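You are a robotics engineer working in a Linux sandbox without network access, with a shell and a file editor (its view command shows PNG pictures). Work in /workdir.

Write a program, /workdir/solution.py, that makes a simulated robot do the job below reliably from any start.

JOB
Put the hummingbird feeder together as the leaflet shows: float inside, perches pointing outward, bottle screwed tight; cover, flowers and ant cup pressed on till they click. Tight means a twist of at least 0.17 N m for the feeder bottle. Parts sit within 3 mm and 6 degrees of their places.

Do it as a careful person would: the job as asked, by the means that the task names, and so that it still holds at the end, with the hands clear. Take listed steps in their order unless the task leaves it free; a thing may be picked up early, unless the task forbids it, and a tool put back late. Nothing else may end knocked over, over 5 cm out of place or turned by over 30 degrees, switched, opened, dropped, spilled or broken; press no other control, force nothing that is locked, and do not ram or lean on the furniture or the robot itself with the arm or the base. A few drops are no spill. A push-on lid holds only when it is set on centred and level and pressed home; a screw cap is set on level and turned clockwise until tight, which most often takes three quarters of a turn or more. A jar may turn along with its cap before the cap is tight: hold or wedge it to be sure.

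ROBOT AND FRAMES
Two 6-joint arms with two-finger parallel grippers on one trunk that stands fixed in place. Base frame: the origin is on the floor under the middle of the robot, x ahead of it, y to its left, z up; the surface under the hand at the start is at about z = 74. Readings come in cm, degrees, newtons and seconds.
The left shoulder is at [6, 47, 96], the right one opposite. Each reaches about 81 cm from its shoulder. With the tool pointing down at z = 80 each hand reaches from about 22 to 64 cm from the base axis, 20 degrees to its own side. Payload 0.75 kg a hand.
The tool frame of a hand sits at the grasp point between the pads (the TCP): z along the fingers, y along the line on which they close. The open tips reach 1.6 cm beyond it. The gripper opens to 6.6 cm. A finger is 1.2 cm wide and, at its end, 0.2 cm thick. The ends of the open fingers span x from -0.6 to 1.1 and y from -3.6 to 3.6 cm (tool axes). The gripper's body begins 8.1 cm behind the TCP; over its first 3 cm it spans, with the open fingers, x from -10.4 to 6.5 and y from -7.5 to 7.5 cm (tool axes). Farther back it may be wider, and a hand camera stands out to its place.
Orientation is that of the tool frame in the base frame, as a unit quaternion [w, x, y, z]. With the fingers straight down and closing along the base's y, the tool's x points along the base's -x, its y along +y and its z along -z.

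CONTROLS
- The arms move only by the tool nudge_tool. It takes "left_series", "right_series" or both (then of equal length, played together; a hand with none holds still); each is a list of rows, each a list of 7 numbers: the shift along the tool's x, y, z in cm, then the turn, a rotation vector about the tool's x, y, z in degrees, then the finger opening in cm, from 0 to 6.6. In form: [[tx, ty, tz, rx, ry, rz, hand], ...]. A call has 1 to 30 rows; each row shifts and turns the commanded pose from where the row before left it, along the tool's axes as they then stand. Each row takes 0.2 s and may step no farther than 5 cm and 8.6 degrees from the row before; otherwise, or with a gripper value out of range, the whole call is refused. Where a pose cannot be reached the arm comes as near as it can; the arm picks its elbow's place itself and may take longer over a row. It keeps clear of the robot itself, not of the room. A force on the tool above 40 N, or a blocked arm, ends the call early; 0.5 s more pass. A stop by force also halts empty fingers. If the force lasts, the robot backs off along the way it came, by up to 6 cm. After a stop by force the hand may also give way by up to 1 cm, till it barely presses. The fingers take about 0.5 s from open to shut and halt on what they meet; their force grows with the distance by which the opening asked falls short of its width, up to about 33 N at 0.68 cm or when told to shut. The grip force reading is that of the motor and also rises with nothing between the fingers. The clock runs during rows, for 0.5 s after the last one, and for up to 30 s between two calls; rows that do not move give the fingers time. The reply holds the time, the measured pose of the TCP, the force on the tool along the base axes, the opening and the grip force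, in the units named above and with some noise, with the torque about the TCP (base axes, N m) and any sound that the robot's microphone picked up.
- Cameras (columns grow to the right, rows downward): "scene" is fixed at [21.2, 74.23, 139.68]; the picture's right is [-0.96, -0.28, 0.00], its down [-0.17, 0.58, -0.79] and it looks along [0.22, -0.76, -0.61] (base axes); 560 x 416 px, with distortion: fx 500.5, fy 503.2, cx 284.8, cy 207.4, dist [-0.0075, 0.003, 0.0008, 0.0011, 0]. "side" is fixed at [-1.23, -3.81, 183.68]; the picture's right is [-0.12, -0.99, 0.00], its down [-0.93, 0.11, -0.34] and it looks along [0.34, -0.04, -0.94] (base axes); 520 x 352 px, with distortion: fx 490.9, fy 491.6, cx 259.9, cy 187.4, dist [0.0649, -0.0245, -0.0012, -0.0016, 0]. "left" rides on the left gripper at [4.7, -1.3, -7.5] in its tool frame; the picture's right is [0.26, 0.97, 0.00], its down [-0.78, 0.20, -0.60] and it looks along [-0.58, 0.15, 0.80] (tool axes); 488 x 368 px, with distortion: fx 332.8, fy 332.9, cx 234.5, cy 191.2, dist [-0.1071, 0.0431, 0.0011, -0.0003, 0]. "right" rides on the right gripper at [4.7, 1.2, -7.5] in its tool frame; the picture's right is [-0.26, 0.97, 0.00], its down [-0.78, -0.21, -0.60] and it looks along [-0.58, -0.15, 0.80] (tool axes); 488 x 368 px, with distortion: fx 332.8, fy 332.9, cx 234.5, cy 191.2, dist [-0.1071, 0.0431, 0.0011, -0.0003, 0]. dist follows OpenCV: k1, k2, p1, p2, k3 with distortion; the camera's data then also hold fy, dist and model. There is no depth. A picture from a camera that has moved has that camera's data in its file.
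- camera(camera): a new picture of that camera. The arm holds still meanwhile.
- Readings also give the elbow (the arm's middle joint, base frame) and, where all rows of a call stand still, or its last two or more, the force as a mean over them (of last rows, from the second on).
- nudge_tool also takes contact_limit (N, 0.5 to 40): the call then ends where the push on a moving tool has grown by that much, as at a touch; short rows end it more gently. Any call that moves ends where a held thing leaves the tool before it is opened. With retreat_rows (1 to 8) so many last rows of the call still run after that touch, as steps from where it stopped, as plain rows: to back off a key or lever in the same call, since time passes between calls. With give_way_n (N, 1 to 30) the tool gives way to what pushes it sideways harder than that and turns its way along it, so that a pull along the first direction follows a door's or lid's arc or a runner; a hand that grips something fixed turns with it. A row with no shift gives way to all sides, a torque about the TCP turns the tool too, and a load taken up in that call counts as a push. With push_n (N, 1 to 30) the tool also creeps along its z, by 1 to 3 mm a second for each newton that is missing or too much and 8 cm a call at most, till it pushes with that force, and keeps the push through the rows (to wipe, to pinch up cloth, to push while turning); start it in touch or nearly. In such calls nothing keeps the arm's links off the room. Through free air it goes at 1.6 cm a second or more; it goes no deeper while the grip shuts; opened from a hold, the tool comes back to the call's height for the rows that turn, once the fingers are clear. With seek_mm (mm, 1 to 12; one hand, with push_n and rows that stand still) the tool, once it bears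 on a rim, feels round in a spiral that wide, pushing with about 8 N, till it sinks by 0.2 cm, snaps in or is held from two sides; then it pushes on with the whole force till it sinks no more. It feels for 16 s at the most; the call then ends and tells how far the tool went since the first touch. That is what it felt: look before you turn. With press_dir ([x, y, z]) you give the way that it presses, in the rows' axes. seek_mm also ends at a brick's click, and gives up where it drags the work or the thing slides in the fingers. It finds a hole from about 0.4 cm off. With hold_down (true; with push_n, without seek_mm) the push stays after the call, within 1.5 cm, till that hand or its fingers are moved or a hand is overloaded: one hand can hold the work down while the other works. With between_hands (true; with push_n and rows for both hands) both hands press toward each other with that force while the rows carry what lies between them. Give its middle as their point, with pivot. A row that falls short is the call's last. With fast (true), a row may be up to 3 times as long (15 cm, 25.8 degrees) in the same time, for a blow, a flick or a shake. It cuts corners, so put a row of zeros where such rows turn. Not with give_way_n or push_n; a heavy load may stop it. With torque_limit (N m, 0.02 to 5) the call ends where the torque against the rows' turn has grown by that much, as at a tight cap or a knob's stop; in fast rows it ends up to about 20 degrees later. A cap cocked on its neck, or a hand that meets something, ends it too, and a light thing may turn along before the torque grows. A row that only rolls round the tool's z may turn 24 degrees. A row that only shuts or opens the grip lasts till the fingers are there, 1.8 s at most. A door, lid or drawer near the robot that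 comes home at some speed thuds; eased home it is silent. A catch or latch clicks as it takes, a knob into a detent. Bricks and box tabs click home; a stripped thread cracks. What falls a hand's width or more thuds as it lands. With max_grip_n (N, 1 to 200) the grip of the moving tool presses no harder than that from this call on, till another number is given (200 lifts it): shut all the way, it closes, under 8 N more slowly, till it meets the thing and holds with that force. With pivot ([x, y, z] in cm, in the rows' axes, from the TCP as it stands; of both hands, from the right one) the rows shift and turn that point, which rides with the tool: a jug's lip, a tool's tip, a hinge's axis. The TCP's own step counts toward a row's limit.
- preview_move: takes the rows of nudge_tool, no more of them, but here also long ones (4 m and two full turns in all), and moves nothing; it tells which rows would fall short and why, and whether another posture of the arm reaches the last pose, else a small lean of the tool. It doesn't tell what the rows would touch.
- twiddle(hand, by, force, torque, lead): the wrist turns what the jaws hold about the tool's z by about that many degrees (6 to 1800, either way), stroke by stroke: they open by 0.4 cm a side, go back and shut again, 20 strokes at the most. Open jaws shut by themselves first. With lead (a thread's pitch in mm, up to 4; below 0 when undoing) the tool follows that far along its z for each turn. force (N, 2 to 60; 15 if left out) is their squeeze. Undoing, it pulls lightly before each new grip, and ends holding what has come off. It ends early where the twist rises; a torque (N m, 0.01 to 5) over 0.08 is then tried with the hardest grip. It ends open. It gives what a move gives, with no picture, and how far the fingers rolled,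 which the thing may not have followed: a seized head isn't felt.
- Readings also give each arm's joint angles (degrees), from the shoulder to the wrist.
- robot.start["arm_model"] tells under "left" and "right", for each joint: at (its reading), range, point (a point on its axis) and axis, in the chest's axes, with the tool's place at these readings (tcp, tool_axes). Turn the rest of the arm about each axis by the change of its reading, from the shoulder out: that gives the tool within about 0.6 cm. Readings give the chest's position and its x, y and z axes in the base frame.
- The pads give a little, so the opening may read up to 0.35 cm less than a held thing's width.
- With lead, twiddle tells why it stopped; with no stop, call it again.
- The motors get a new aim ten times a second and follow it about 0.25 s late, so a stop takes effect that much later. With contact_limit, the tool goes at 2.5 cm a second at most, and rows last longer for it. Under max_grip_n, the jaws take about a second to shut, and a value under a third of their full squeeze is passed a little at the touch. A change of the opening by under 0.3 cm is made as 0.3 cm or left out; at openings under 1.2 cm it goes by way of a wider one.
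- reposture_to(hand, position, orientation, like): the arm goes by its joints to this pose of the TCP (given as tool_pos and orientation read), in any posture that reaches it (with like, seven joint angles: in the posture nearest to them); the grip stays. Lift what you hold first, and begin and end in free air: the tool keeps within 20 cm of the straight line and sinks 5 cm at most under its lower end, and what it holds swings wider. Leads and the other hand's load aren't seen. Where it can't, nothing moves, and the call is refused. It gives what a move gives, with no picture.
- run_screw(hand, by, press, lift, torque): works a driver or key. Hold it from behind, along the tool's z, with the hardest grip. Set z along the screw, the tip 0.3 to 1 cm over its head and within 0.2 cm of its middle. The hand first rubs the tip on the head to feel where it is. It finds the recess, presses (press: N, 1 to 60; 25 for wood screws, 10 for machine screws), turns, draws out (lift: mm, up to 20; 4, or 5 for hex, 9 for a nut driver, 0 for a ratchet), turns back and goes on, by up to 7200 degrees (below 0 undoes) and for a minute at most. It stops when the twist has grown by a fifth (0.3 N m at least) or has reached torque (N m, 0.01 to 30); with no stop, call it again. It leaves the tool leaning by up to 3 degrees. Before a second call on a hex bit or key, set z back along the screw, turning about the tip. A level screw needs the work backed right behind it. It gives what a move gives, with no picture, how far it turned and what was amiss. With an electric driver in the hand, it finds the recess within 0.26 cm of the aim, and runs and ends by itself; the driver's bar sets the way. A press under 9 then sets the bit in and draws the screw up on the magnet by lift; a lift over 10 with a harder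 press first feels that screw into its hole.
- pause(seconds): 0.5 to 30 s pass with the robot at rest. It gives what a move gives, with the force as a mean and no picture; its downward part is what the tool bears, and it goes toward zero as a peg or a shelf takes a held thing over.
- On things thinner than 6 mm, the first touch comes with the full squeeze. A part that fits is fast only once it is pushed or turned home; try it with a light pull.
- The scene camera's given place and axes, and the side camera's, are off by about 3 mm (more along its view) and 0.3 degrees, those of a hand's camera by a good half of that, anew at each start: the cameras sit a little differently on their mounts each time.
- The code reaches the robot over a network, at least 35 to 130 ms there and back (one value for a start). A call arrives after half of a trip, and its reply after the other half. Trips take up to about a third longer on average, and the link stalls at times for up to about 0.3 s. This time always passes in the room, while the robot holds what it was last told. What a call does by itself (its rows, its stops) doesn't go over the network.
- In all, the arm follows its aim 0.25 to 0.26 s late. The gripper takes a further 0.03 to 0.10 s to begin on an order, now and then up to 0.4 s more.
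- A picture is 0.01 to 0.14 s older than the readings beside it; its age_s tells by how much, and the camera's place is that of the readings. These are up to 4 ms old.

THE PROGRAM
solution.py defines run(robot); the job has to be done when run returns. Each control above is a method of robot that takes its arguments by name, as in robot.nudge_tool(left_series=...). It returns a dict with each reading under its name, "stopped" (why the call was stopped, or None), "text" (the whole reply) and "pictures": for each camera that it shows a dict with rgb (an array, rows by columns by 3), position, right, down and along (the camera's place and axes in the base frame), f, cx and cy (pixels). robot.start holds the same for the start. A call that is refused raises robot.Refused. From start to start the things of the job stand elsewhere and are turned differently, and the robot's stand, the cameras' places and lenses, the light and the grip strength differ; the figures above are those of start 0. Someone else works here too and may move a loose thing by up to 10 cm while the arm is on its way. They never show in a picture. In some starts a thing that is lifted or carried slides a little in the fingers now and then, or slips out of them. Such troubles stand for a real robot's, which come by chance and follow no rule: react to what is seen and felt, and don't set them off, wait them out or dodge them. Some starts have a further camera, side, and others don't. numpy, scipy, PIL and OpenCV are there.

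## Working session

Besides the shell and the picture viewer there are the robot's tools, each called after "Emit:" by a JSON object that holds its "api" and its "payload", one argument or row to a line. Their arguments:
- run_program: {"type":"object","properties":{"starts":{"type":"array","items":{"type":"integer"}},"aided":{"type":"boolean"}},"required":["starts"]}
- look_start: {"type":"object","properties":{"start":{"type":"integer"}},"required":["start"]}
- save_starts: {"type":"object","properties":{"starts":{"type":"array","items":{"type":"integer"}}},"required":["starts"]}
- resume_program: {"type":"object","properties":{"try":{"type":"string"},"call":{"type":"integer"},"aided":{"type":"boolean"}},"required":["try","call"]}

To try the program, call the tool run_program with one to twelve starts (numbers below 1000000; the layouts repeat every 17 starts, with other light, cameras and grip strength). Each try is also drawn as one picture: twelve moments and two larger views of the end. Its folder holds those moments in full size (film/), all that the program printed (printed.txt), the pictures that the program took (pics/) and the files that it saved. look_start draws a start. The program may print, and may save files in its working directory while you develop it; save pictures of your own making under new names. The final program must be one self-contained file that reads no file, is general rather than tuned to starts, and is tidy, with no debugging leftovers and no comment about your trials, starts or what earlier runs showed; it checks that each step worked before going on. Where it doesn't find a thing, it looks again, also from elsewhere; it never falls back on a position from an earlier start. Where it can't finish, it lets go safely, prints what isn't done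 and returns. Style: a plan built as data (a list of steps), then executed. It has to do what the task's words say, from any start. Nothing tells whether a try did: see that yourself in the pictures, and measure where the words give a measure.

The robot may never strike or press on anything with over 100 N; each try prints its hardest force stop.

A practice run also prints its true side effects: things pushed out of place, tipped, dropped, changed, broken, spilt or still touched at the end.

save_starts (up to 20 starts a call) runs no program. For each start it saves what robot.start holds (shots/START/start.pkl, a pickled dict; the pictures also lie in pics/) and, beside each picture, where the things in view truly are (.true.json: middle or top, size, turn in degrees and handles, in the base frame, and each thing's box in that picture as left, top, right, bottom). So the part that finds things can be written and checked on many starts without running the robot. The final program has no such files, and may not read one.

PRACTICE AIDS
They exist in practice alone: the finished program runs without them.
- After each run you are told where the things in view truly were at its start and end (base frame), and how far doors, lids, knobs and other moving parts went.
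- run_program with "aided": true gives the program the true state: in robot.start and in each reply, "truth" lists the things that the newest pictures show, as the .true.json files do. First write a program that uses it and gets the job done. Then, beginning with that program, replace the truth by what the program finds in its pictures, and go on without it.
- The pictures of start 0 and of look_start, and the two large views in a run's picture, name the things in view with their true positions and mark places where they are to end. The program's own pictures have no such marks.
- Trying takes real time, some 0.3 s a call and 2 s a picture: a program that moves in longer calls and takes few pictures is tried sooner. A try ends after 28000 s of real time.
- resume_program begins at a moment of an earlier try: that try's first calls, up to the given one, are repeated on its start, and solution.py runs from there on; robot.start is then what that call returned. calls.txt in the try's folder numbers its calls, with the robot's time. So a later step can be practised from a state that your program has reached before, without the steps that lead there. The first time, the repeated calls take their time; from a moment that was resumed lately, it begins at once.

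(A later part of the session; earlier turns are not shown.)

```bash
cd /workdir && cat src/60_scene.py src/90_assembly.py
```

```text
# ---------------------------------------------------------------- knowing where things are

FEEDER_MARKS = lathe((8.5, 1), (6, 2.6), sides=12)
SLIDES = twisted(shift(PAD), grid((-0.8, -0.4, 0, 0.4, 0.8), [0], (-0.4, 0, 0.4, 0.8), [0], (-30, -12, 0, 12, 30), [0])) @ shift(-PAD)
LONG_SLIDES = shift(grid((-1, 0, 1), [0], (0, 0.7, 1.4)))


def marks_of(thing):
    """A few points spread over a thing."""
    points = thing.kind.looks.points
    return apply(thing.pose, points[::1 + len(points) // 40])


class Scene(Room):
    """The room together with the ways of finding things in it and of keeping track of them."""

    def __init__(self, robot):
        super().__init__(robot)
        self.table = np.array([[18, -80], [90, 80]])
        self.leaflet = fixture('leaflet', (0, 1), (-1, 1), (0, 1), shift([200, 0, 0]))
        self.feeder = self.cover_seat = None

    def all_of(self, kind):
        return [thing for thing in self.things if thing.kind is kind]

    def mounted(self, kind):
        return [thing for thing in self.all_of(kind) if thing.holder is self.feeder]

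    def loose(self, kind):
        return [thing for thing in self.all_of(kind) if thing.holder is None]

    def empty_seats(self, joint):
        """For each seat that is still empty, the poses in which a part may sit in it."""
        seats = self.cover_seat @ joint.seats if joint.on_cover else joint.seats
        return [self.feeder.pose @ seat @ about_z(joint.spins) for seat in seats
                if all(norm(origin(seat) - origin(part.place)) > 1 for part in self.mounted(joint.kind))]

    def tall_things(self, beside):
        return [bottle for bottle in self.all_of(BOTTLE) if not bottle.is_on(beside)]

    def on_table_top(self, spot):
        behind = apply(inv(self.leaflet.pose), spot)[0]
        return (spot[:2] > self.table[0]).all() and (spot[:2] < self.table[1]).all() and (behind[0] < 0 or abs(behind[1]) > 21)

    def sight(self, view, thing):
        """A view with the pixels that tell nothing about this thing: what is before it or of its colour."""
        eye = origin(view.camera)

        def hides(other):
            below = other is self.feeder and thing.holder is None and norm((thing.centre - other.centre)[:2]) < 8
            if other is thing or other.kind in BLOCKS or below and thing.kind is COVER:
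                return False
            if other.kind.colour == thing.kind.colour or (other.kind.colour, thing.kind.colour) == ('red', 'pink'):
                return True
            if thing.is_on(other) or thing.is_on(view.arm):
                return False
            if below or other is self.feeder and thing.lost:
                return False
            return other.is_on(thing) or norm(other.centre - eye) < norm(thing.centre - eye)

        return view, view.hiding(filter(hides, self.things))

    def spotted(self, kind, views, known, spread=RESTING):
        """Matches of a kind to whatever the known things leave unexplained in the views, the surest first."""
        matches = []
        for view in views:
            hidden = view.hiding([thing for thing in known if thing.kind not in BLOCKS] + [self.leaflet], 5)
            for blob in candidates(view, kind, hidden, self.on_table_top):
                match = recognise([(view, hidden)], kind, blob, spread)
                if match.score > 0.5:
                    match.score *= min(1, 0.55 + 0.5 * in_sight(view, kind, match.pose, hidden))
                    matches.append(match)
        return sorted(matches, key=lambda match: -match.score)

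    def discover(self, kind, views):
        """Adds the parts of a kind that are still missing and that the views show."""
        for match in self.spotted(kind, views, self.things):
            thing = Thing(kind, match.pose)
            apart = all(other.distance(thing.centre[None]) > 0.4 * kind.looks.radius
                        for other in self.things if other.kind not in BLOCKS)
            if match.score > 0.45 and apart and len(self.all_of(kind)) < kind.count:
                thing.lost = match.score < 0.65 or thing.lies_oddly
                self.things.append(thing)

    # the first look round

    def sweep(self, arm, aside):
        """Pictures of an arm's half of the table from above."""
        side, views = arm.side, []
        near = [shift([24, (y + aside) * side, 99]) @ turn(Y, 14) for y in (58, 41, 23, 5)]
        far = [shift([42, (y + aside) * side, 100]) @ turn(Z, -side * yaw) @ turn(Y, -4)
               for y, yaw in ((8, 8), (25, 0), (41, 0), (58, 0))]
        self.use(arm)
        arm.grip(OPEN)
        for pose in near + far:
            self.go(arm, arm.solve(pose @ DOWN))
            views.append(self.photograph(arm))
        return views

    def calibrate(self):
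        """Looks at the base in many postures, which shows how the arms differ from their readings."""
        calibration, base = Calibration(self.arms), self.feeder
        for arm in self.arms[::-1]:
            self.use(arm)
            postures, used = [], 0
            while used < 8 and len(postures) < 13:
                postures.append(self.viewpoint(arm, apply(base.pose, FEEDER_MARKS), (23, 34), postures, slant=50))
                self.go(arm, postures[-1])
                view = self.photograph(arm)
                match = self.search(base, [(view, view.blocked)], LOOSE, LOOSE)
                if match.score > 0.7 and match.points > 100:
                    change = twist_to(base.pose, match.pose)
                    if not calibration.stays or norm(change[[0, 1, 5]] / [1, 1, 6]) > (1 if used > 1 else 5):
                        calibration.begin_stay(match.pose)
                    calibration.add(view, match)
                    base.pose, used = calibration.stays[-1], used + 1
            if used < 5:
                raise Trouble(f'the {arm.hand} camera does not see the base')

    def survey(self):
        """Calibrates both arms and finds the furniture and all parts."""
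        self.things, self.feeder, views = [], None, []
        self.furniture[2:] = [fixture('things', (18, 100), (-100, 100), (0, 88)),
                              fixture('leaflet', (0, 30), (-100, 100), (0, 31), shift([48, 0, TABLE]) @ turn(Y, 29.7))]
        for aside in (0, 8, 4):
            for arm in self.arms:
                views += self.sweep(arm, aside)
                remove_cast(arm, [view for view in views if view.arm is arm])
            if self.feeder is None:
                match = best_of(self.spotted(BASE, views, [], LOOSE))
                if match.score < 0.7:
                    continue
                self.feeder = Thing(BASE, on_table(BASE, levelled(match.pose)))
                self.things.append(self.feeder)
                self.calibrate()
                self.table = np.array(find_table(views))
                self.leaflet = find_leaflet(views, self.table[1, 0])
            for kind in PARTS[1:]:
                self.discover(kind, views)
            if all(len(self.all_of(kind)) == kind.count for kind in PARTS):
                break
        if self.feeder is None:
            raise Trouble('the base is nowhere to be seen')
        self.things += find_blocks(views, self.things, self.on_table_top)
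        (_, right), (far, left) = self.table
        self.furniture[2:] = [self.leaflet, fixture('wall', (far, 200), (-200, 200), (0, 200)),
                              fixture('ledge', (far - 7, 200), (-200, 200), (96, 200)),
                              fixture('neighbour', (0, 200), (-200, right), (0, 92)),
                              fixture('neighbour', (0, 200), (left, 200), (0, 92))]

    # looking again

    def feeder_stands_flat(self):
        pose = self.feeder.pose
        return abs(pose[2, 3] - TABLE) < 0.8 and angle_between(axis_of(pose), Z) < 4

    def blobs_near(self, thing, sight, reach=16):
        view, hidden = sight
        return candidates(view, thing.kind, hidden, lambda spot: norm((spot - thing.centre)[:2]) < reach and self.on_table_top(spot))

    def search(self, thing, sights, near, anew):
        """The best match of a thing close to where it was or, failing that, in its neighbourhood."""
        kind = thing.kind
        match = refine(sights, kind, thing.pose, near)
        if match.score < 0.8 or thing.lost and thing is not self.feeder:
            blobs_near = self.blobs_near(thing, sights[-1])
            other = best_of(recognise(sights, kind, blob, anew) for blob in blobs_near)
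            if max(match.score, other.score) < 0.75 and len(sights) > 1:
                turns = ANY_TURN if kind in (PERCH, FLOWER, FLOAT) else None
                odd = best_of(recognise(sights, kind, blob, LOOSE, turns) for blob in blobs_near)
                other = odd if odd.score > other.score + 0.05 else other
            match = other if other.score > match.score + 0.03 else match
        match.pose = spun_like(kind, match.pose, thing.pose)
        return match

    def locate(self, thing, views):
        """Updates a thing's pose from pictures; returns how well they show it there, or 0 if they do not."""
        level = thing is self.feeder and self.feeder_stands_flat()
        if level:
            thing.pose = on_table(BASE, levelled(thing.pose))
        match = self.search(thing, [self.sight(view, thing) for view in views], LEVEL if level else KNOWN, RESTING)
        if match.score < 0.55 or match.points < (50 if thing is self.feeder else 25):
            return 0
        thing.pose = match.pose
        return match.score

    def inspect(self, arm, thing):
        """Looks at a thing from near, and if it is gone, round about from higher up."""
        self.use(arm)
        if not self.load(arm):
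            self.open_if_free(arm, OPEN)
        size, expected, postures, views, there = thing.kind.looks.radius, thing.centre, [], [], True
        for attempt in range(8):
            points, distances = marks_of(thing), (13 + size, 18 + size)
            if not there:
                points, distances = thing.centre + lathe((5, 0), (11, 0), sides=12), (27, 36)
            postures.append(self.viewpoint(arm, points, distances, postures, 35, self.tall_things(thing)))
            self.go(arm, postures[-1])
            views = views[-1:] + [self.photograph(arm)]
            there = self.locate(thing, views)
            plain = there > 0.75 and thing.kind is not PERCH and not thing.lies_oddly and norm(thing.centre - expected) < 1.5
            if there and len(views) > 1 or plain and not attempt:
                thing.lost = False
                return
            if not there:
                sight = self.sight(views[-1], thing)
                there = len(views) > 1 and self.locate(thing, views[-1:]) or self.blobs_near(thing, sight, 3)
                views = views if there or self.blobs_near(thing, sight) else []
        if thing is not self.feeder:
            self.things.remove(thing)
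        raise Trouble(f'the {thing.kind.name} is not where it was')

    def measure_held(self, view, thing):
        """Fits the part between the fingers: as it was or, if that suits the picture badly, as it may have slid."""
        kind, tool, (_, hidden) = thing.kind, view.arm.pose, self.sight(view, thing)
        match = fit([(view, hidden)], kind, thing.pose, HELD, (8, 5, 3, 2), tool[:3, :3], worth=25)
        if match.share < 0.85:
            poses = tool @ SLIDES @ thing.place
            overlaps = [overlap(view.covered(pose, kind.solids), view.coloured(kind.colour), hidden) for pose in poses]
            starts = (*poses[np.argsort(overlaps)[-2:]], *tool @ LONG_SLIDES @ thing.place)
            slid = max((fit([(view, hidden)], kind, pose, SLID, (14, 9, 5, 3, 2), tool[:3, :3], worth=50) for pose in starts),
                       key=lambda slid: slid.share * (slid.points > 1.1 * match.points))
            if slid.share > max(match.share + 0.15, 0.6 * kind.clarity) and slid.points > 1.1 * match.points:
                match = slid
        if match.share > 0.35 and match.points >= 15:
            thing.pose = match.pose
        return match

    def sits(self, view, thing):
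        """Whether a picture shows a part in the place where it has been put; None if that place is hidden."""
        view, hidden = self.sight(view, thing)
        if in_sight(view, thing.kind, thing.pose, hidden) > 0.3:
            match = refine([(view, hidden)], thing.kind, thing.pose, SEATED)
            return match.share > 0.75 or match.share > 0.6 and match.score > 0.55
# ---------------------------------------------------------------- the assembly

SEATED_WITHIN = np.array([0.35, 0.35, 0.35, 8, 8, 15])
THREAD_TURN = 900
THREAD_PITCH = 0.3
AMPLY_TIGHT = 0.17 + 0.06
LOW_ON_BOTTLE = 9.6
WRIST_FRICTION = 0.05


class Assembler(Handler):
    """The steps of the leaflet. Each can be begun again after a mishap."""

    def __init__(self, robot):
        super().__init__(robot)
        self.screwed = 0

    def nearest_arm(self, thing):
        return min(self.arms, key=lambda arm: distance_from(arm, thing.centre) + 0.2 * norm(origin(arm.pose) - thing.centre))

    def update(self, kind):
        """Looks for all things that are not where they were, and sweeps the table if no part of this kind is known.

        A cover that is not on the table is sought on the base, from which its colour does not set it off.
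        """
        for thing in [thing for thing in self.things if thing.lost]:
            self.inspect(self.nearest_arm(thing), thing)
        if not self.loose(kind):
            aside = self.random.uniform(0, 8)
            self.discover(kind, [view for arm in self.arms for view in self.sweep(arm, aside)])
        if not self.loose(kind) and kind is COVER:
            self.things.append(Thing(COVER, self.feeder.pose @ COVER_ON_BASE.seats[0]))
            self.inspect(self.nearest_arm(self.feeder), self.things[-1])
        if not self.loose(kind):
            raise Trouble(f'no {kind.name} is to be seen')

    def mount(self, joint, count=1):
        """Puts on parts of a kind until `count` of them sit."""
        kind = joint.kind
        for _ in range(8):
            if len(self.mounted(kind)) >= count:
                return
            self.update(kind)
            parts, goals = self.loose(kind), Goals.of(joint, np.concatenate(self.empty_seats(joint)))
            seated = [part for part in parts if norm(twist_to(part.pose, goals.poses) / SEATED_WITHIN).min() < kind.clarity ** -2]
            if seated and not joint.clicks:
                seated[0].give_to(self.feeder)
                continue
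            move = self.next_move(parts, goals)
            if move.arm is None:
                move = self.clearing(parts, goals)
            if move.arm is None:
                for part in parts:
                    part.lost = True
                if self.cover_seat is not None:
                    self.bring_within_reach([joint])
                raise Trouble(f'no hand can bring the {kind.name} to its place')
            seat = inv(self.feeder.pose) @ move.goal
            if not self.pick(move):
                continue
            if move.rest is not None:
                self.lay_down(move)
                continue
            self.insert(move, seat, joint)
            if not joint.clicks and not self.confirm(move.arm, move.thing):
                raise Trouble(f'the {kind.name} does not sit in its place')
        if len(self.mounted(kind)) < count:
            raise Trouble(f'the {kind.name} could not be taken')

    def confirm(self, arm, thing):
        """Looks at a part in its seat; if two pictures show that it is not there, it counts as loose and lost."""
        postures, verdicts = [], []
        while True not in verdicts and verdicts.count(False) < 2 and len(verdicts) < 6:
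            if verdicts:
                points = np.vstack([marks_of(thing), apply(self.feeder.pose, FEEDER_MARKS[:12])])
                postures.append(self.viewpoint(arm, points, (20, 28), postures, past=self.tall_things(thing)))
                self.go(arm, postures[-1])
            view = self.photograph(arm)
            verdicts.append(self.sits(view, thing) if self.locate(self.feeder, [view]) else None)
        if True not in verdicts and False in verdicts:
            thing.give_to(None)
            thing.lost = True
        return not thing.lost

    def close_base(self):
        """Presses the cover on; from then on base and cover are one thing."""
        feeder = self.feeder
        if self.cover_seat is None:
            self.mount(COVER_ON_BASE)
            self.things = [thing for thing in self.things if thing.holder is not feeder]
            self.cover_seat = COVER_ON_BASE.seats[0]
            feeder.kind = covered_base(self.cover_seat)
        arm = self.nearest_arm(feeder)
        self.use(arm)
        self.go(arm, self.viewpoint(arm, apply(feeder.pose, FEEDER_MARKS), (20, 25), slant=30))
        view = self.photograph(arm)
        for _ in range(3):
            if not self.locate(feeder, [view]):
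                self.inspect(arm, feeder)
                raise Trouble('the feeder has moved')
            cover = fit([self.sight(view, feeder)], COVER, feeder.pose @ self.cover_seat, np.r_[SEATED[:3], 0.01, 0.01, 3], (4, 3, 2))
            self.cover_seat = COVER_ON_BASE.seats[0] @ turn(Z, rotvec(inv(feeder.pose) @ cover.pose)[2])
            feeder.kind = covered_base(self.cover_seat)

    def bring_within_reach(self, joints, later=(), gain=6):
        """Moves the feeder by its neck if that makes the parts which are still to come easier to put on."""
        for _ in range(4):
            self.update(joints[0].kind)
            move = self.better_site(joints, later)
            if move.cost > -gain:
                break
            if self.pick(move):
                self.lay_down(move)
                self.inspect(move.arm, self.feeder)
                break
        if not self.feeder_stands_flat():
            self.feeder.lost = True
            raise Trouble('the feeder does not stand flat on the table')

    def tighten_bottle(self):
        """Screws the bottle in from above while pressing down, which keeps the feeder from turning along."""
        feeder, bottle = self.feeder, self.mounted(BOTTLE)[0]
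        arm = min(self.arms, key=lambda arm: distance_from(arm, feeder.centre))
        self.use(arm)
        arm.opening, arm.gap, arm.tip = OPEN, OPEN, np.zeros(3)

        def wound_back(height):
            tools = feeder.pose @ shift(height * Z) @ about_z(72) @ DOWN
            return tools[np.nan_to_num(np.abs(arm.solve(tools)[:, 5] + 158), nan=999).argmin()]

        self.go(arm, self.side_step(arm, wound_back(OVER_BOTTLE), apply(feeder.pose, FEEDER_MARKS)))
        if not self.locate(feeder, [self.photograph(arm)]):
            self.inspect(arm, feeder)
        self.go_to(arm, wound_back(OVER_BOTTLE))
        arm.slide(wound_back(LOW_ON_BOTTLE))
        for _ in range(6):
            arm.follow([arm.solve(wound_back(LOW_ON_BOTTLE))])
            self.locate(feeder, [self.photograph(arm)])
            arm.settle(wound_back(LOW_ON_BOTTLE), 0.1)
            turned, twist = self.stroke(arm)
            self.screwed += turned
            bottle.place = shift(-THREAD_PITCH * min(self.screwed, THREAD_TURN) / 360 * Z) @ BOTTLE_IN_NECK.seats[0]
            if twist > AMPLY_TIGHT:
                break
        arm.retreat(shift((OVER_BOTTLE - LOW_ON_BOTTLE) * Z) @ arm.pose)
        feeder.lost = True
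        if twist < AMPLY_TIGHT or self.screwed < 0.6 * THREAD_TURN:
            raise Trouble(f'the bottle has a twist of {twist:.2f} N m after {self.screwed:.0f} degrees')

    def stroke(self, arm):
        """One turn of the wrist with the bottle; returns how far it went and the twist that it ended with."""
        arm.grip(0)
        start, twist = arm.q[5], 0
        try:
            if abs(arm.gap - 5.1) > 0.4:
                raise Trouble('the fingers missed the bottle')
            arm.press(10, steps=3)
            if arm.send(np.tile([0, 0, 0, 0, 0, 12], (int((135 - start) / 12), 1)), torque_limit=0.12)['stopped']:
                arm.aim = arm.q - arm.play(arm.q)[0]
                twist = self.last_twist(arm)
            arm.lean(arm.pose, 0)
        finally:
            arm.grip(OPEN)
        return arm.q[5] - start, twist

    @staticmethod
    def last_twist(arm):
        """Turns on in small steps, pressing ever harder, till the bottle is tight or the wrist is at its end."""
        twist = 0
        for force in (12, 15, 18, 21):
            arm.press(force, steps=3)
            for _ in range(7):
                if twist > AMPLY_TIGHT or arm.q[5] > 160:
                    return twist
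                arm.insist([[0, 0, 0, 0, 0, 4]])
                first = arm.torque[2]
                arm.send(np.zeros((1, 6)))
                twist = min(first, arm.torque[2]) - WRIST_FRICTION
        return twist

    def check_perches(self):
        """Looks whether the perches, which fit loosely, are still in place, and puts back any that is not."""
        arm = self.nearest_arm(self.feeder)
        self.use(arm)
        for perch in self.mounted(PERCH):
            self.confirm(arm, perch)
        self.mount(PERCH_IN_LUG, PERCH.count)

    def check_catches(self):
        if any(arm.sounds['pop'] for arm in self.arms):
            raise Trouble('a part was heard to spring out of its catch')

    def withdraw(self):
        for arm in self.arms:
            self.park(arm)


@dataclass
class Step:
    name: str
    action: callable
    arguments: tuple = ()


AFTER_FLOWERS = (PERCH_IN_LUG, BOTTLE_IN_NECK, CUP_ON_STUD)
PLAN = [
    Step('find the parts', Assembler.survey),
    Step('set the float on its pin', Assembler.mount, (FLOAT_ON_PIN,)),
    Step('press the cover on', Assembler.close_base),
    Step('stand the feeder where the flowers reach it', Assembler.bring_within_reach, ([FLOWER_IN_COVER], AFTER_FLOWERS)),
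    *(Step(f'press flower {count} on', Assembler.mount, (FLOWER_IN_COVER, count)) for count in (1, 2, 3, 4)),
    Step('stand the feeder where the other parts reach it', Assembler.bring_within_reach, (AFTER_FLOWERS,)),
    *(Step(f'set perch {count} in, pointing outward', Assembler.mount, (PERCH_IN_LUG, count)) for count in (1, 2, 3, 4)),
    Step('stand the feeder where the bottle can be screwed in', Assembler.bring_within_reach, (AFTER_FLOWERS[1:], (), 30)),
    Step('set the bottle into the neck', Assembler.mount, (BOTTLE_IN_NECK,)),
    Step('screw the bottle tight', Assembler.tighten_bottle),
    Step('press the ant cup on', Assembler.mount, (CUP_ON_STUD,)),
    Step('check the perches', Assembler.check_perches),
    Step('check that the catches have held', Assembler.check_catches),
    Step('take the hands away', Assembler.withdraw),
]
ATTEMPTS = 8


def succeeds(robot, action, *arguments):
    try:
        action(*arguments)
        return True
    except (Trouble, robot.Refused) as trouble:
        print(f'  {trouble}')
        return False


def carry_out(robot, assembler, step):
    return any(succeeds(robot, assembler.recover) and succeeds(robot, step.action, assembler, *step.arguments)
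               for _ in range(ATTEMPTS))


def run(robot):
    assembler = Assembler(robot)
    for index, step in enumerate(PLAN):
        if not carry_out(robot, assembler, step):
            carry_out(robot, assembler, PLAN[-1])
            print('Not done:', '; '.join(step.name for step in PLAN[index:]))
            return
    print('The feeder is assembled.')
```

```bash
cd /workdir && cat src/80_skills.py; sed -n 80,140p exp.py; cat k17.py
```

```text
# ---------------------------------------------------------------- handling parts

PROBES = turn(Z, 137.5 * np.arange(8))[:, :3, 0] * np.r_[0, np.linspace(0.15, 0.32, 7)][:, None]


class Handler(Planner):
    """Takes parts, carries them, sets them down and pushes them into their seats."""

    def __init__(self, robot):
        super().__init__(robot)
        self.move = self.venture = None

    def go_to(self, arm, pose):
        posture = arm.solve(pose)
        if np.isnan(posture).any():
            raise Trouble(f'the {arm.hand} arm cannot reach that far')
        self.go(arm, posture)

    def pick(self, move):
        """Takes a thing and lifts it; False if it has turned out to lie otherwise than was thought."""
        arm, thing, planned = move.arm, move.thing, move.thing.pose
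        self.use(arm)
        self.venture = planned @ move.grasp
        arm.opening = arm.gap = move.grip.gap
        self.go(arm, self.side_step(arm, thing.pose @ move.grasp @ shift(-HOVER * Z), marks_of(thing)))
        views = []
        for distance in (2.5, 0):
            views.append(self.photograph(arm))
            if not self.locate(thing, views) and (distance or not self.locate(thing, views[:1])):
                self.inspect(arm, thing)
                return False
            change = twist_to(planned, thing.pose)
            if norm(change[:3]) > 1 or norm(change[3:]) > 12:
                return False
            goal = thing.pose @ move.grasp
            if distance:
                self.go_to(arm, goal @ shift(-HOVER * Z))
            arm.slide(goal @ shift(-distance * Z))
        arm.tip = PAD
        arm.settle(goal, 0.15)
        arm.grip(0)
        if not self.holds(move):
            self.shunned.append(goal)
            self.let_go(move)
            thing.lost = True
            raise Trouble(f'the fingers missed the {thing.kind.name}')
        self.move, self.venture, move.source = move, move.goal @ move.grasp, thing.pose
        thing.give_to(arm)
        arm.retreat(shift(3 * Z) @ arm.pose)
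        self.check_held(move)
        return True

    @staticmethod
    def holds(move):
        return max(move.grip.width - 0.5, 0.05) < move.arm.gap < move.grip.width + 0.25

    def check_held(self, move):
        """Makes sure that the part is still in the hand and measures how it lies there; returns the picture."""
        if not self.holds(move):
            raise Trouble(f'the {move.thing.kind.name} is not between the fingers as it should be')
        view, thing = self.photograph(move.arm), move.thing
        share, (_, hidden) = self.measure_held(view, thing).share, self.sight(view, thing)
        if share < 0.3 and in_sight(view, thing.kind, thing.pose, hidden) > 0.3:
            raise Trouble(f'the {thing.kind.name} has turned in the fingers')
        return view

    def let_go(self, move, holder=None):
        """Opens the hand and draws it back; over the table it opens wide, so that nothing stays hooked on a finger."""
        arm, wide = move.arm, min(move.grip.gap + 2.5 * (holder is None), OPEN)
        move.thing.give_to(holder)
        self.move = self.venture = None
        arm.grip(move.grip.gap)
        for back in (1.5, HOVER - 1.5):
            self.open_if_free(arm, wide, move.thing)
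            arm.retreat(arm.pose @ shift(-back * Z))
        self.open_if_free(arm, wide, move.thing)

    def lay_down(self, move):
        arm, thing = move.arm, move.thing
        self.go_to(arm, shift(3 * Z) @ move.goal @ inv(thing.place))
        self.measure_held(self.photograph(arm), thing)
        arm.slide(shift(0.1 * Z) @ move.goal @ inv(thing.place))
        thing.lost = True
        self.let_go(move)
        thing.pose = move.goal if move.rest is None else move.rest

    def put_aside(self, move):
        """Lays a part that could not be brought to its goal on a free spot close by, or back where it was."""
        arm, thing = move.arm, move.thing
        arm.retreat(shift(2.5 * Z) @ arm.pose)
        let_go, resting, cost = self.places_for(thing)
        let_go, resting = (np.concatenate([poses, [move.source]]) for poses in (let_go, resting))
        cost = np.r_[cost + norm(origin(let_go[:-1]) - thing.centre) / 8 + self.random.uniform(0, 1, len(cost)), 8]
        cost += np.minimum(self.effort(arm, let_go @ inv(thing.place), [move.grip], 3, self.obstacles(arm)), 99)
        move.goal, move.rest = let_go[cost.argmin()], resting[cost.argmin()]
        self.lay_down(move)

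    def recover(self):
        """Gets the hands empty and clear after a mishap."""
        move = self.move
        if self.venture is not None:
            self.shunned.append(self.venture)
            self.venture = None
        if move:
            move.arm.grip(0)
            if move.arm.gap > min(0.5 * move.grip.width, 0.15):
                self.put_aside(move)
            else:
                move.thing.give_to(None)
                move.thing.pose, move.thing.lost, self.move = on_table(move.thing.kind, move.thing.pose), True, None
        for arm in self.arms:
            if self.clearance(arm, arm.q[None], arm.gap, self.obstacles(arm))[0] < 0.5:
                arm.retreat(arm.pose @ shift(-3 * Z))

    def line_up(self, move, seat, depth):
        """Holds a part just over the mouth of its seat, by pictures of both; returns the tool's pose at home."""
        arm, thing, feeder = move.arm, move.thing, self.feeder

        def goal(height):
            return feeder.pose @ seat @ shift(height * Z) @ inv(thing.place)

        bottom = thing.kind.bulk.low[2] * Z
        marks = np.vstack([apply(seat, lathe((1.2, depth), sides=12) + bottom), FEEDER_MARKS])
        for _ in range(4):
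            self.go(arm, self.side_step(arm, goal(depth + 2), apply(feeder.pose, marks)))
            before = feeder.pose
            if not self.locate(feeder, [self.check_held(move)]):
                self.inspect(arm, feeder)
            elif norm(origin(before) - origin(feeder.pose)) < 1:
                break
        self.go_to(arm, goal(depth + 2))
        arm.slide(goal(depth + 0.6))
        self.locate(feeder, [self.check_held(move)])
        arm.tip = apply(thing.place, bottom)[0]
        return goal(0)

    @staticmethod
    def sink(arm, home, joint):
        """Lowers the held part till it is home or on the rim, pressing harder where it sticks.

        Returns its height over `home` and whether it has clicked.
        """
        height, push, firm, snaps = -arm.miss(home)[2], 0, False, arm.sounds['snap']
        for _ in range(40):
            inside = joint.has_entered(height)
            if firm:
                arm.press(push)
            else:
                arm.lean(shift((height - (0.4 if inside and height > 0.6 else 0.22)) * Z) @ home, push)
            progress, height = height + arm.miss(home)[2], -arm.miss(home)[2]
            if arm.sounds['snap'] > snaps or height < (-0.5 if joint.force else 0.15):
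                break
            if progress > 0.06:
                continue
            if firm or inside and arm.force[2] > 5:
                firm, push = True, push + 2.5 if firm else 9
                if push > joint.force + 2:
                    break
            elif push < (12 if inside else 4 if arm.force[2] < 3 else 1):
                push += 1.5
            else:
                break
        arm.lean(arm.pose, 0)
        return height, arm.sounds['snap'] > snaps

    def insert(self, move, seat, joint):
        """Puts the held part into its seat and lets go. Where it meets the rim, it tries spots round about.

        A rim that is met too early shows that the part hangs lower than was thought.
        """
        arm = move.arm
        for _ in range(3):
            home, height = self.line_up(move, seat, joint.depth), joint.depth
            for aside in apply(turn(Z, self.random.uniform(0, 360)), PROBES):
                arm.settle(shift(aside + (height + 0.5) * Z) @ home, 0.06)
                height, clicked = self.sink(arm, shift(aside) @ home, joint)
                if clicked if joint.clicks else -0.45 < height < 0.43 * joint.depth:
                    self.let_go(move, self.feeder)
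                    move.thing.place = seat
                    return
                if joint.has_entered(height) or height > joint.depth + 0.6:
                    break
                excess = max(height - joint.depth - 0.1, 0)
                home, height = shift(excess * Z) @ home, height - excess
                arm.retreat(shift(0.6 * Z) @ arm.pose)
            arm.retreat(shift((joint.depth + 2 + arm.miss(home)[2]) * Z) @ arm.pose)
        raise Trouble(f'the {move.thing.kind.name} does not go home')
def full(robot,resume=None,first=None):
    """the plan with checkpoints; resume=(run,call)"""
    P=Proxy(robot); instrument(Assembler,P); S=Assembler(P); i0=0
    if resume: S,i0=resumed(Assembler,P,*resume)
    def pr(*a): P.note('PRINT',*a)
    F.print=pr; count=[]; osucc=F.succeeds
    def succeeds(robot,action,*a):
        r=osucc(robot,action,*a)
        if not r:
            state.save(F,S,f'trouble_{P.n}.pkl',i); count.append(i)
            if count.count(i)>3 or P.clock>1500: raise RuntimeError('enough')
        return r
    F.succeeds=succeeds
    try:
        for i,step in list(enumerate(PLAN))[i0 if first is None else first:]:
            P.note('STEP',i,step.name); state.save(F,S,f'state_{P.n}.pkl',i)
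            if not carry_out(P,S,step): P.note('FAILED'); print('FAILED',step.name); carry_out(P,S,PLAN[-1]); return
            if i==0: P.note('found',[(t.kind.name[:3],*t.centre[:2].round().tolist()) for t in S.things])
        P.note('DONE'); print('done')
    except Exception: P.note(traceback.format_exc()); print('CRASH',PLAN[i].name,traceback.format_exc()[-60:])
"""cover on the base, thought to be up to 3 cm off; and an open base, where no cover should be seen"""
from h4 import *
import re
rng=np.random.default_rng(0)
for d in sorted(glob.glob('runs/038_start1[45]*')):
    run=d[5:]; steps={int(m.group(2)):int(m.group(1)) for m in re.finditer(r'\[(\d+) [^\]]*\] STEP (\d+)',open(f'runs/{run}/log.txt').read())}
    cams=[c[0] for c in load(run) if c[1]=='camera']; on=[n for n in cams if n<=steps[3]][-1]; off=[n for n in cams if n<=steps[1]][-2:]
    V,_=views_of(run,lambda n:n==on or n in off); out=[]
    for views,S in (([V[on]],at(run,steps[3])),([V[on],V[on]],at(run,steps[3])),([V[n] for n in off],at(run,steps[1]))):
        true=S.feeder.pose@COVER_ON_BASE.seats[0]; S.feeder.kind=BASE; S.things=[t for t in S.things if t.kind is not COVER]
        c=Thing(COVER,shift(np.r_[rng.uniform(-2,2,2),0])@true); S.things.append(c); s=S.locate(c,views); out.append('%.2f %s'%(s,twist_to(true,c.pose)[:5].round(1)))
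    print(run,*out,sep=' | ')
```

```bash
cd /workdir && cat k13.py | head -30; grep -H PRINT runs/03[3-8]_*/log.txt | cut -c1-170 | tail -70
```

```text
import glob,re
for f in sorted(glob.glob('runs/03*_start*/log.txt')):
    L=open(f).read().split('\n')
    for i,l in enumerate(L):
        if 'PRINT' in l and 'held thing left' in l:
            mv=[x for x in L[:i] if 'MOVE' in x][-1]; snd=[x for x in L[:i] if 'send' in x][-1]
            since=sum('measure_held' in x for x in L[L.index(mv):i])
            loc=[x for x in L[i:i+14] if 'locate' in x and 'ERR' in x and x.split('score')[0].split('[')[1].split()[-1] not in ('0','False')][:2]
            m=re.search(r'MOVE \S+ \S+ (\S+).*from \[(.*?)\].*to \[(.*?)\]',mv); r=re.search(r'send \S+ (\d+)',snd); row=re.search(r'row (\d+)',l)
            print(f[5:17],m.group(1),'from',m.group(2).split(),'looks',since,'row',row.group(1),'/',r.group(1),[re.search(r'\[([^\]]*)\] score',x).group(1).split()[:3] for x in loc[:1]],loc[-1].split('tilt')[-1] if loc else None)
runs/033_start40/log.txt:[110 t=172 cpu=11] PRINT   the left arm was stopped: stopped in row 4 (left hand): the held thing left the tool; the commanded pose is now the me
runs/033_start40/log.txt:[387 t=473 cpu=35] PRINT   the perch does not go home
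runs/033_start45/log.txt:[468 t=626 cpu=61] PRINT   no hand can bring the perch to its place
runs/033_start45/log.txt:[472 t=632 cpu=62] PRINT   no hand can bring the perch to its place
runs/033_start45/log.txt:[476 t=640 cpu=63] PRINT   no hand can bring the perch to its place
runs/033_start45/log.txt:[480 t=647 cpu=65] PRINT   no hand can bring the perch to its place
runs/033_start47/log.txt:[424 t=535 cpu=35] PRINT   the perch does not go home
runs/033_start52/log.txt:[409 t=588 cpu=51] PRINT   the right arm cannot reach that far
runs/035_start117/log.txt:[225 t=347 cpu=34] PRINT   the fingers missed the flower
runs/035_start117/log.txt:[230 t=356 cpu=35] PRINT   the left arm was stopped: out of reach
runs/035_start122/log.txt:[698 t=965 cpu=81] PRINT   the right arm has nowhere to look from
runs/035_start122/log.txt:[719 t=985 cpu=82] PRINT   the right arm has nowhere to look from
runs/035_start122/log.txt:[740 t=1004 cpu=83] PRINT   the right arm has nowhere to look from
runs/035_start122/log.txt:[761 t=1030 cpu=85] PRINT   the right arm has nowhere to look from
runs/035_start124/log.txt:[185 t=277 cpu=27] PRINT   the left arm was stopped: stopped in row 11 (left hand): the held thing left the tool; the commanded pose is now the 
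runs/035_start124/log.txt:[203 t=308 cpu=29] PRINT   the feeder is not where it was
runs/035_start124/log.txt:[219 t=330 cpu=32] PRINT   the feeder is not where it was
runs/035_start124/log.txt:[494 t=627 cpu=64] PRINT   the flower has turned in the fingers
runs/035_start124/log.txt:[583 t=744 cpu=73] PRINT   the flower does not go home
runs/035_start124/log.txt:[688 t=847 cpu=77] PRINT   the flower has turned in the fingers
runs/035_start124/log.txt:[754 t=914 cpu=82] PRINT   the flower does not go home
runs/035_start125/log.txt:[550 t=724 cpu=57] PRINT   the right arm cannot reach that far
runs/035_start127/log.txt:[500 t=677 cpu=62] PRINT   the right arm was stopped: stopped in row 5 (right hand): the held thing left the tool; the commanded pose is now the
runs/035_start127/log.txt:[550 t=747 cpu=68] PRINT   the right arm cannot reach that far
runs/036_start122/log.txt:[674 t=909 cpu=72] PRINT   the right arm has nowhere to look from
runs/036_start124/log.txt:[523 t=689 cpu=54] PRINT   the left arm was stopped: stopped in row 9 (left hand): the held thing left the tool; the commanded pose is now the m
runs/036_start131/log.txt:[105 t=158 cpu=13] PRINT   the float does not sit in its place
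runs/036_start131/log.txt:[302 t=387 cpu=34] PRINT   the fingers missed the flower
runs/036_start132/log.txt:[511 t=660 cpu=60] PRINT   the bottle has turned in the fingers
runs/036_start135/log.txt:[551 t=749 cpu=60] PRINT   the bottle does not sit in its place
runs/037_start143/log.txt:[152 t=216 cpu=21] PRINT   the left arm was stopped: stopped in row 8 (left hand): the held thing left the tool; the commanded pose is now the m
runs/037_start143/log.txt:[294 t=399 cpu=44] PRINT   the left arm was stopped: stopped in row 18 (left hand): the held thing left the tool; the commanded pose is now the 
runs/037_start147/log.txt:[587 t=706 cpu=63] PRINT   the perch does not go home
runs/037_start148/log.txt:[261 t=333 cpu=31] PRINT   the left arm was stopped: stopped in row 4 (left hand): the held thing left the tool; the commanded pose is now the m
runs/037_start148/log.txt:[718 t=896 cpu=67] PRINT   the feeder is not where it was
runs/037_start148/log.txt:[751 t=956 cpu=72] PRINT   the right arm has nowhere to look from
runs/037_start148/log.txt:[754 t=962 cpu=73] PRINT   the right arm was stopped: out of reach
runs/037_start148/log.txt:[756 t=964 cpu=73] PRINT   the right arm was stopped: out of reach
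runs/037_start150/log.txt:[144 t=215 cpu=19] PRINT   the fingers missed the flower
runs/038_start155/log.txt:[181 t=279 cpu=26] PRINT   the left arm was stopped: stopped in row 7 (left hand): the held thing left the tool; the commanded pose is now the m
runs/038_start157/log.txt:[607 t=814 cpu=70] PRINT   the right arm was stopped: stopped in row 7 (right hand): the held thing left the tool; the commanded pose is now the
runs/038_start162/log.txt:[183 t=275 cpu=24] PRINT   the left arm was stopped: stopped in row 6 (left hand): the held thing left the tool; the commanded pose is now the m
runs/038_start162/log.txt:[258 t=375 cpu=38] PRINT   no hand can bring the flower to its place
runs/038_start162/log.txt:[262 t=387 cpu=47] PRINT   no hand can bring the flower to its place
runs/038_start162/log.txt:[266 t=400 cpu=56] PRINT   no hand can bring the flower to its place
runs/038_start162/log.txt:[270 t=413 cpu=66] PRINT   no hand can bring the flower to its place
runs/038_start166/log.txt:[301 t=418 cpu=39] PRINT   the right arm was stopped: stopped in row 4 (right hand): the held thing left the tool; the commanded pose is now the
```

```bash
cd /workdir && python k13.py; cat src/35_recognition.py
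```

```text
030_start36/ flower from ['58.16', '33.4', '75.23'] looks 1 row 18 / 22 [['2.49', '-2.', '2.45']]  179/180
033_start40/ cover from ['35.64', '36.65', '75.56'] looks 0 row 4 / 4 [['-0.16', '0.28', '0.13']]  0/0
035_start124 feeder from ['53.02', '8.37', '76.52'] looks 1 row 11 / 18 [['0.51', '-10.73', '0.02']]  0/6
035_start127 perch from ['49.49', '-30.16', '74.54'] looks 1 row 5 / 18 [['1.26', '-2.32', '-1.3']]  90/90
036_start124 perch from ['38.11', '6.39', '74.57'] looks 1 row 9 / 24 [['-0.74', '-8.53', '-1.43']]  90/90
037_start143 flower from ['54.6', '22.67', '75.23'] looks 1 row 8 / 30 [['0.04', '1.45', '0.3']]  68/68
037_start143 flower from ['35.36', '30.24', '75.21'] looks 1 row 18 / 20 [['2.07', '7.79', '-1.19']]  68/68
037_start148 flower from ['51.56', '27.56', '75.23'] looks 0 row 4 / 4 [['2.06', '2.02', '0.32']]  68/68
038_start155 flower from ['38.63', '22.82', '75.23'] looks 1 row 7 / 12 [['2.07', '7.7', '-0.02']]  0/0
038_start157 ant from ['41.19', '-33.2', '74.93'] looks 1 row 7 / 20 [['-0.18', '-10.55', '2.82']]  142/143
038_start162 flower from ['27.21', '18.4', '75.23'] looks 1 row 6 / 21 [['-4.38', '1.82', '0.3']]  67/68
038_start166 feeder from ['29.32', '0.57', '76.53'] looks 0 row 4 / 4 [['0.09', '0.28', '0.01']]  38/38
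# ---------------------------------------------------------------- recognition

ANY_TURN = shift(np.zeros((900, 3)))
ANY_TURN[:, :3, :3] = Rotation.random(900, random_state=1).as_matrix()


def filled(mask):
    contours, _ = cv2.findContours(mask, cv2.RETR_EXTERNAL, cv2.CHAIN_APPROX_SIMPLE)
    return cv2.drawContours(mask.copy(), contours, -1, 1, cv2.FILLED)


def blobs(view, colour, hidden):
    """Connected patches of a colour, as masks."""
    mask = view.coloured(colour) & (1 - hidden)
    count, labels = cv2.connectedComponents(grown(mask, 4 if colour == 'green' else 1))
    areas = np.bincount(labels[mask > 0], minlength=count)
    return [filled(mask & (labels == label)) for label in np.flatnonzero(areas > 40)]


def middle(mask):
    moments = cv2.moments(mask)
    return np.array([moments['m10'], moments['m01']]) / max(moments['m00'], 1e-9)


def overlap(a, b, hidden):
    return np.count_nonzero(a & b & (1 - hidden)) / max(np.count_nonzero((a | b) & (1 - hidden)), 1)


def on_table(kind, poses):
    """The poses raised or lowered till the part touches the table."""
    return shift(np.multiply.outer(TABLE - apply(poses, kind.bulk.points)[..., 2].min(-1), Z)) @ poses


def levelled(pose):
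    """The pose turned the shortest way till its axis is upright."""
    return aligned(pose, axis_of(pose), Z)


def spun_like(kind, pose, before):
    """Of the poses that look the same, the one most like an earlier one or, for a part on its side, like its rests."""
    spins = pose @ about_z(kind.symmetry or 720)
    if abs(pose[2, 2]) < 0.8:
        return spins[(spins[:, 2, :3] @ np.sum(kind.rests, 0)[2, :3]).argmax()]
    return spins[norm(twist_to(spins, before)[:, 3:]).argmin()]


def resting_turns(kind):
    """The ways in which a part can lie on the table, in steps of yaw."""
    turns = []
    for rest in kind.rests:
        level = abs(rest[2, 2]) > 0.99
        span = 360 if not level else 360 / kind.symmetry if kind.symmetry and kind is not COVER else 1
        turns.append(turn(Z, np.arange(0, span, 15)) @ rest)
    return np.concatenate(turns)


def guesses(view, kind, blob, hidden, turns):
    """The few poses on the table, out of these turns, whose silhouettes lie best over the blob."""
    centre, eye = middle(blob), inv(view.camera)
    turns = on_table(kind, turns)
    centres = apply(turns, kind.looks.centre)[:, 0]
    distance = norm(view.on_level(centre, centres[0, 2]) - origin(view.camera))
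    zoom = 24 * distance / (kind.looks.radius * view.lens[0, 0])
    window = np.c_[zoom * np.eye(2), 40 - zoom * centre]
    lens, size = window @ view.lens, np.array([80, 80])
    blob = cv2.warpAffine(blob, window, (80, 80))
    hidden = cv2.warpAffine(hidden, window, (80, 80), borderValue=1)
    aims = np.tile(centre, (len(turns), 1))
    for _ in range(3):
        poses = shift(view.on_level(aims, centres[:, 2]) - centres) @ turns
        shapes = [silhouette(lens, size, eye @ pose, kind.solids) & (1 - hidden) for pose in poses]
        aims += [(middle(blob) - middle(shape)) / zoom * shape.any() for shape in shapes]
    scores = np.array([overlap(shape, blob, hidden) for shape in shapes])
    return [poses[index] for index in np.argsort(-scores)[:3 + len(turns) // 150]
            if scores[index] > max(0.3, scores.max() - 0.12)]


def spun_to_holes(view, kind, pose):
    """The pose turned about its axis so that the part's holes lie on dark spots."""
    poses = pose @ turn(Z, np.arange(-45, 45))
    spots = view.pixels(apply(poses, np.mean(kind.patches['dark'], axis=1)))
    brightness = sample(view.image, spots).sum(-1)
    brightness = np.minimum(brightness / (np.median(brightness, axis=0) + 1), 1.1)
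    return poses[np.where(sample(view.blocked, spots) == 0, brightness, 1).sum(1).argmin()]


def in_sight(view, kind, pose, hidden):
    """The share of a part's outline that is not hidden."""
    points, _ = view.outline(pose, kind.solids)
    return np.mean(sample(hidden, project(view.lens, points)[:, None]) == 0) if len(points) else 0.0


def likeness(sights, kind, pose, reach):
    """How well a part's silhouette agrees with the patch of its colour, from 0 to 1."""
    shapes = [view.covered(pose, kind.solids) for view, _ in sights]
    colours = [filled(view.coloured(kind.colour) & grown(shape, reach)) for (view, _), shape in zip(sights, shapes)]
    return overlap(np.vstack(shapes), np.vstack(colours), np.vstack([hidden for _, hidden in sights]))


def refine(sights, kind, pose, spread):
    """Fits a part from a rough pose, and scores the result from 0 to 1 by its edges and its colour."""
    view = sights[-1][0]
    reach = int(np.clip(0.2 * kind.looks.radius * view.lens[0, 0] / norm(origin(pose) - origin(view.camera)), 3, 18))
    match = fit(sights, kind, pose, spread, (reach, reach // 2 + 1, reach // 3 + 2, 3, 2))
    if kind is COVER:
        match = fit(sights, kind, spun_to_holes(view, kind, match.pose), spread, (3, 2))
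    match.score = (match.share + likeness(sights, kind, match.pose, reach)) / 2
    match.score -= 0.03 * (match.pose[2, 2] < 0.5 and kind is not BOTTLE)
    return match


def best_of(matches):
    return max(matches, key=lambda match: match.score, default=Match(None, None, 0, 0))


def candidates(view, kind, hidden, allowed):
    """The blobs that are of the size of this kind of part and lie where `allowed` says."""
    found = []
    for blob in blobs(view, kind.colour, hidden):
        spot = view.on_level(middle(blob), TABLE + kind.looks.centre[2])
        size = np.sqrt(blob.sum() / np.pi) * norm(spot - origin(view.camera)) / view.lens[0, 0] / kind.looks.radius
        if 0.15 < size < 1.35 and allowed(spot):
            found.append(blob)
    return found


def raised(sights, kind, pose):
    """The pose moved toward the last camera till it suits all the sights: the part may lie on something."""
    toward = origin(sights[-1][0].camera) - apply(pose, kind.looks.centre)[0]
    return max(shift(np.outer(np.arange(0, 5, 0.3), toward / toward[2])) @ pose, key=lambda pose: sum(
        overlap(view.covered(pose, kind.solids), view.coloured(kind.colour), hidden) for view, hidden in sights))


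def recognise(sights, kind, blob, spread=RESTING, turns=None):
    """The best match of a part to a blob of the last of the sights."""
    view, hidden = sights[-1]
    poses = guesses(view, kind, blob, hidden, resting_turns(kind) if turns is None else turns)
    if spread is LOOSE and len(sights) > 1:
        poses = [raised(sights, kind, pose) for pose in poses]
    return best_of(refine(sights, kind, pose, spread) for pose in poses)


# ---------------------------------------------------------------- the table seen from above

CELL = 0.4
MAP = grid(np.arange(12, 92, CELL), np.arange(-84, 84, CELL), [TABLE]).reshape(200, 420, 3)


def from_above(views, height, measure):
    """The mean of a measure of the pictures, laid out on a level plane over the table."""
    total = count = 0
    for view in views:
        pixels = view.pixels(MAP + height * Z)
        seen = sample(view.blocked, pixels) == 0
        total, count = total + seen * measure(sample(view.image, pixels)), count + seen
    return np.float32(total / np.maximum(count, 1))


def step_along(image, axis):
    return np.roll(image, -2, axis) - np.roll(image, 2, axis)


def find_table(views):
    """The lowest and the highest x and y of the table top, which is greyer than all round it."""
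    def warmth(image):
        return (image[..., 0] - image[..., 2]) / (image.max(2) + 12)

    xs, ys = MAP[:, 0, 0], MAP[0, :, 1]
    tint = from_above(views, 0, warmth)
    ahead = np.clip(step_along(tint, 0), -0.1, 0.1)[:, np.abs(ys) < 60].mean(1)
    aside = np.median(np.clip(step_along(tint, 1), -0.3, 0.3)[(xs > 30) & (xs < 66)], 0)
    near = np.where((xs > 16) & (xs < 42), ahead, 0)
    far, right, left = ahead * ((xs > 58) & (xs < 90)), aside * (np.abs(ys + 63.5) < 18.5), aside * (np.abs(ys - 63.5) < 18.5)
    return (np.array([xs[near.argmin()] if near.min() < -0.05 else 18, ys[right.argmin()] if right.min() < -0.05 else -80]),
            np.array([xs[far.argmax()] if far.max() > 0.02 else 90, ys[left.argmax()] if left.max() > 0.05 else 80]))


def find_leaflet(views, wall):
    """The leaflet's board, found by the step to white along its lower edge."""
    steps = from_above(views, 0.2, lambda image: np.clip(step_along(np.log(image.min(2) + 10), 0), -0.2, 0.5))
    steps[(MAP[..., 0] < 42) | (MAP[..., 0] > wall - 5)] = 0
    best, along = (-np.inf,), np.arange(-62, 63)
    for yaw in range(-24, 25):
        line = np.zeros((61, 125), np.float32)
        cells = np.int32(np.round(np.outer(along, turn(Z, yaw)[:2, 1]))) + [30, 62]
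        line[cells[:, 0], cells[:, 1]] = np.where(np.abs(along) * CELL < 21, 1, -1)
        score = cv2.filter2D(steps, -1, line, borderType=cv2.BORDER_CONSTANT)
        best = max(best, (score.max(), yaw, score.argmax()))
    foot = shift(MAP.reshape(-1, 3)[best[2]]) @ turn(Z, best[1])
    return fixture('leaflet', (-0.3, 2), (-21.7, 21.7), (0, 31), foot @ turn(Y, 29.7))


def find_blocks(views, parts, allowed):
    """The wooden blocks on the table, on which parts may lie."""
    tan = np.uint8(from_above(views, 1.7, lambda image: has_colour(image, 'tan')) > 0.55)
    tan, blocks = cv2.morphologyEx(tan, cv2.MORPH_OPEN, np.ones((3, 3))), []
    for contour in (contour for mask in (cv2.morphologyEx(tan, cv2.MORPH_CLOSE, np.ones((7, 7))), tan)
                    for contour in cv2.findContours(mask, cv2.RETR_EXTERNAL, cv2.CHAIN_APPROX_SIMPLE)[0]):
        centre, size, yaw = cv2.minAreaRect(np.float32(MAP[contour[:, 0, 1], contour[:, 0, 0], :2]))
        spot = np.array([*centre, TABLE])
        if min(size) > 2.5 and 5 < max(size) < 25 and allowed(spot) and all(block.distance(spot[None]) > 1 for block in blocks):
            pose = shift(spot) @ turn(Z, yaw + 90 * (size[1] > size[0]))
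            sights = [(view, view.hiding(parts)) for view in views if in_sight(view, BLOCKS[2], pose, view.blocked) > 0.2]
            tries = [(kind, pose @ shift(along * X)) for kind in BLOCKS[:2] for along in (-1.5, 0, 1.5)]
            if max(size) < 12:
                tries = [(BLOCKS[2], shift(ahead * X) @ pose @ turn(Z, yaw)) for ahead in (0, 2.5) for yaw in (0, 30, 60)]
            fits = [(kind, refine(sights, kind, start, RESTING)) for kind, start in tries if sights]
            kind, match = max(fits, key=lambda entry: entry[1].score, default=(None, best_of([])))
            if match.score > 0.45:
                blocks.append(Thing(kind, match.pose))
    return blocks
```

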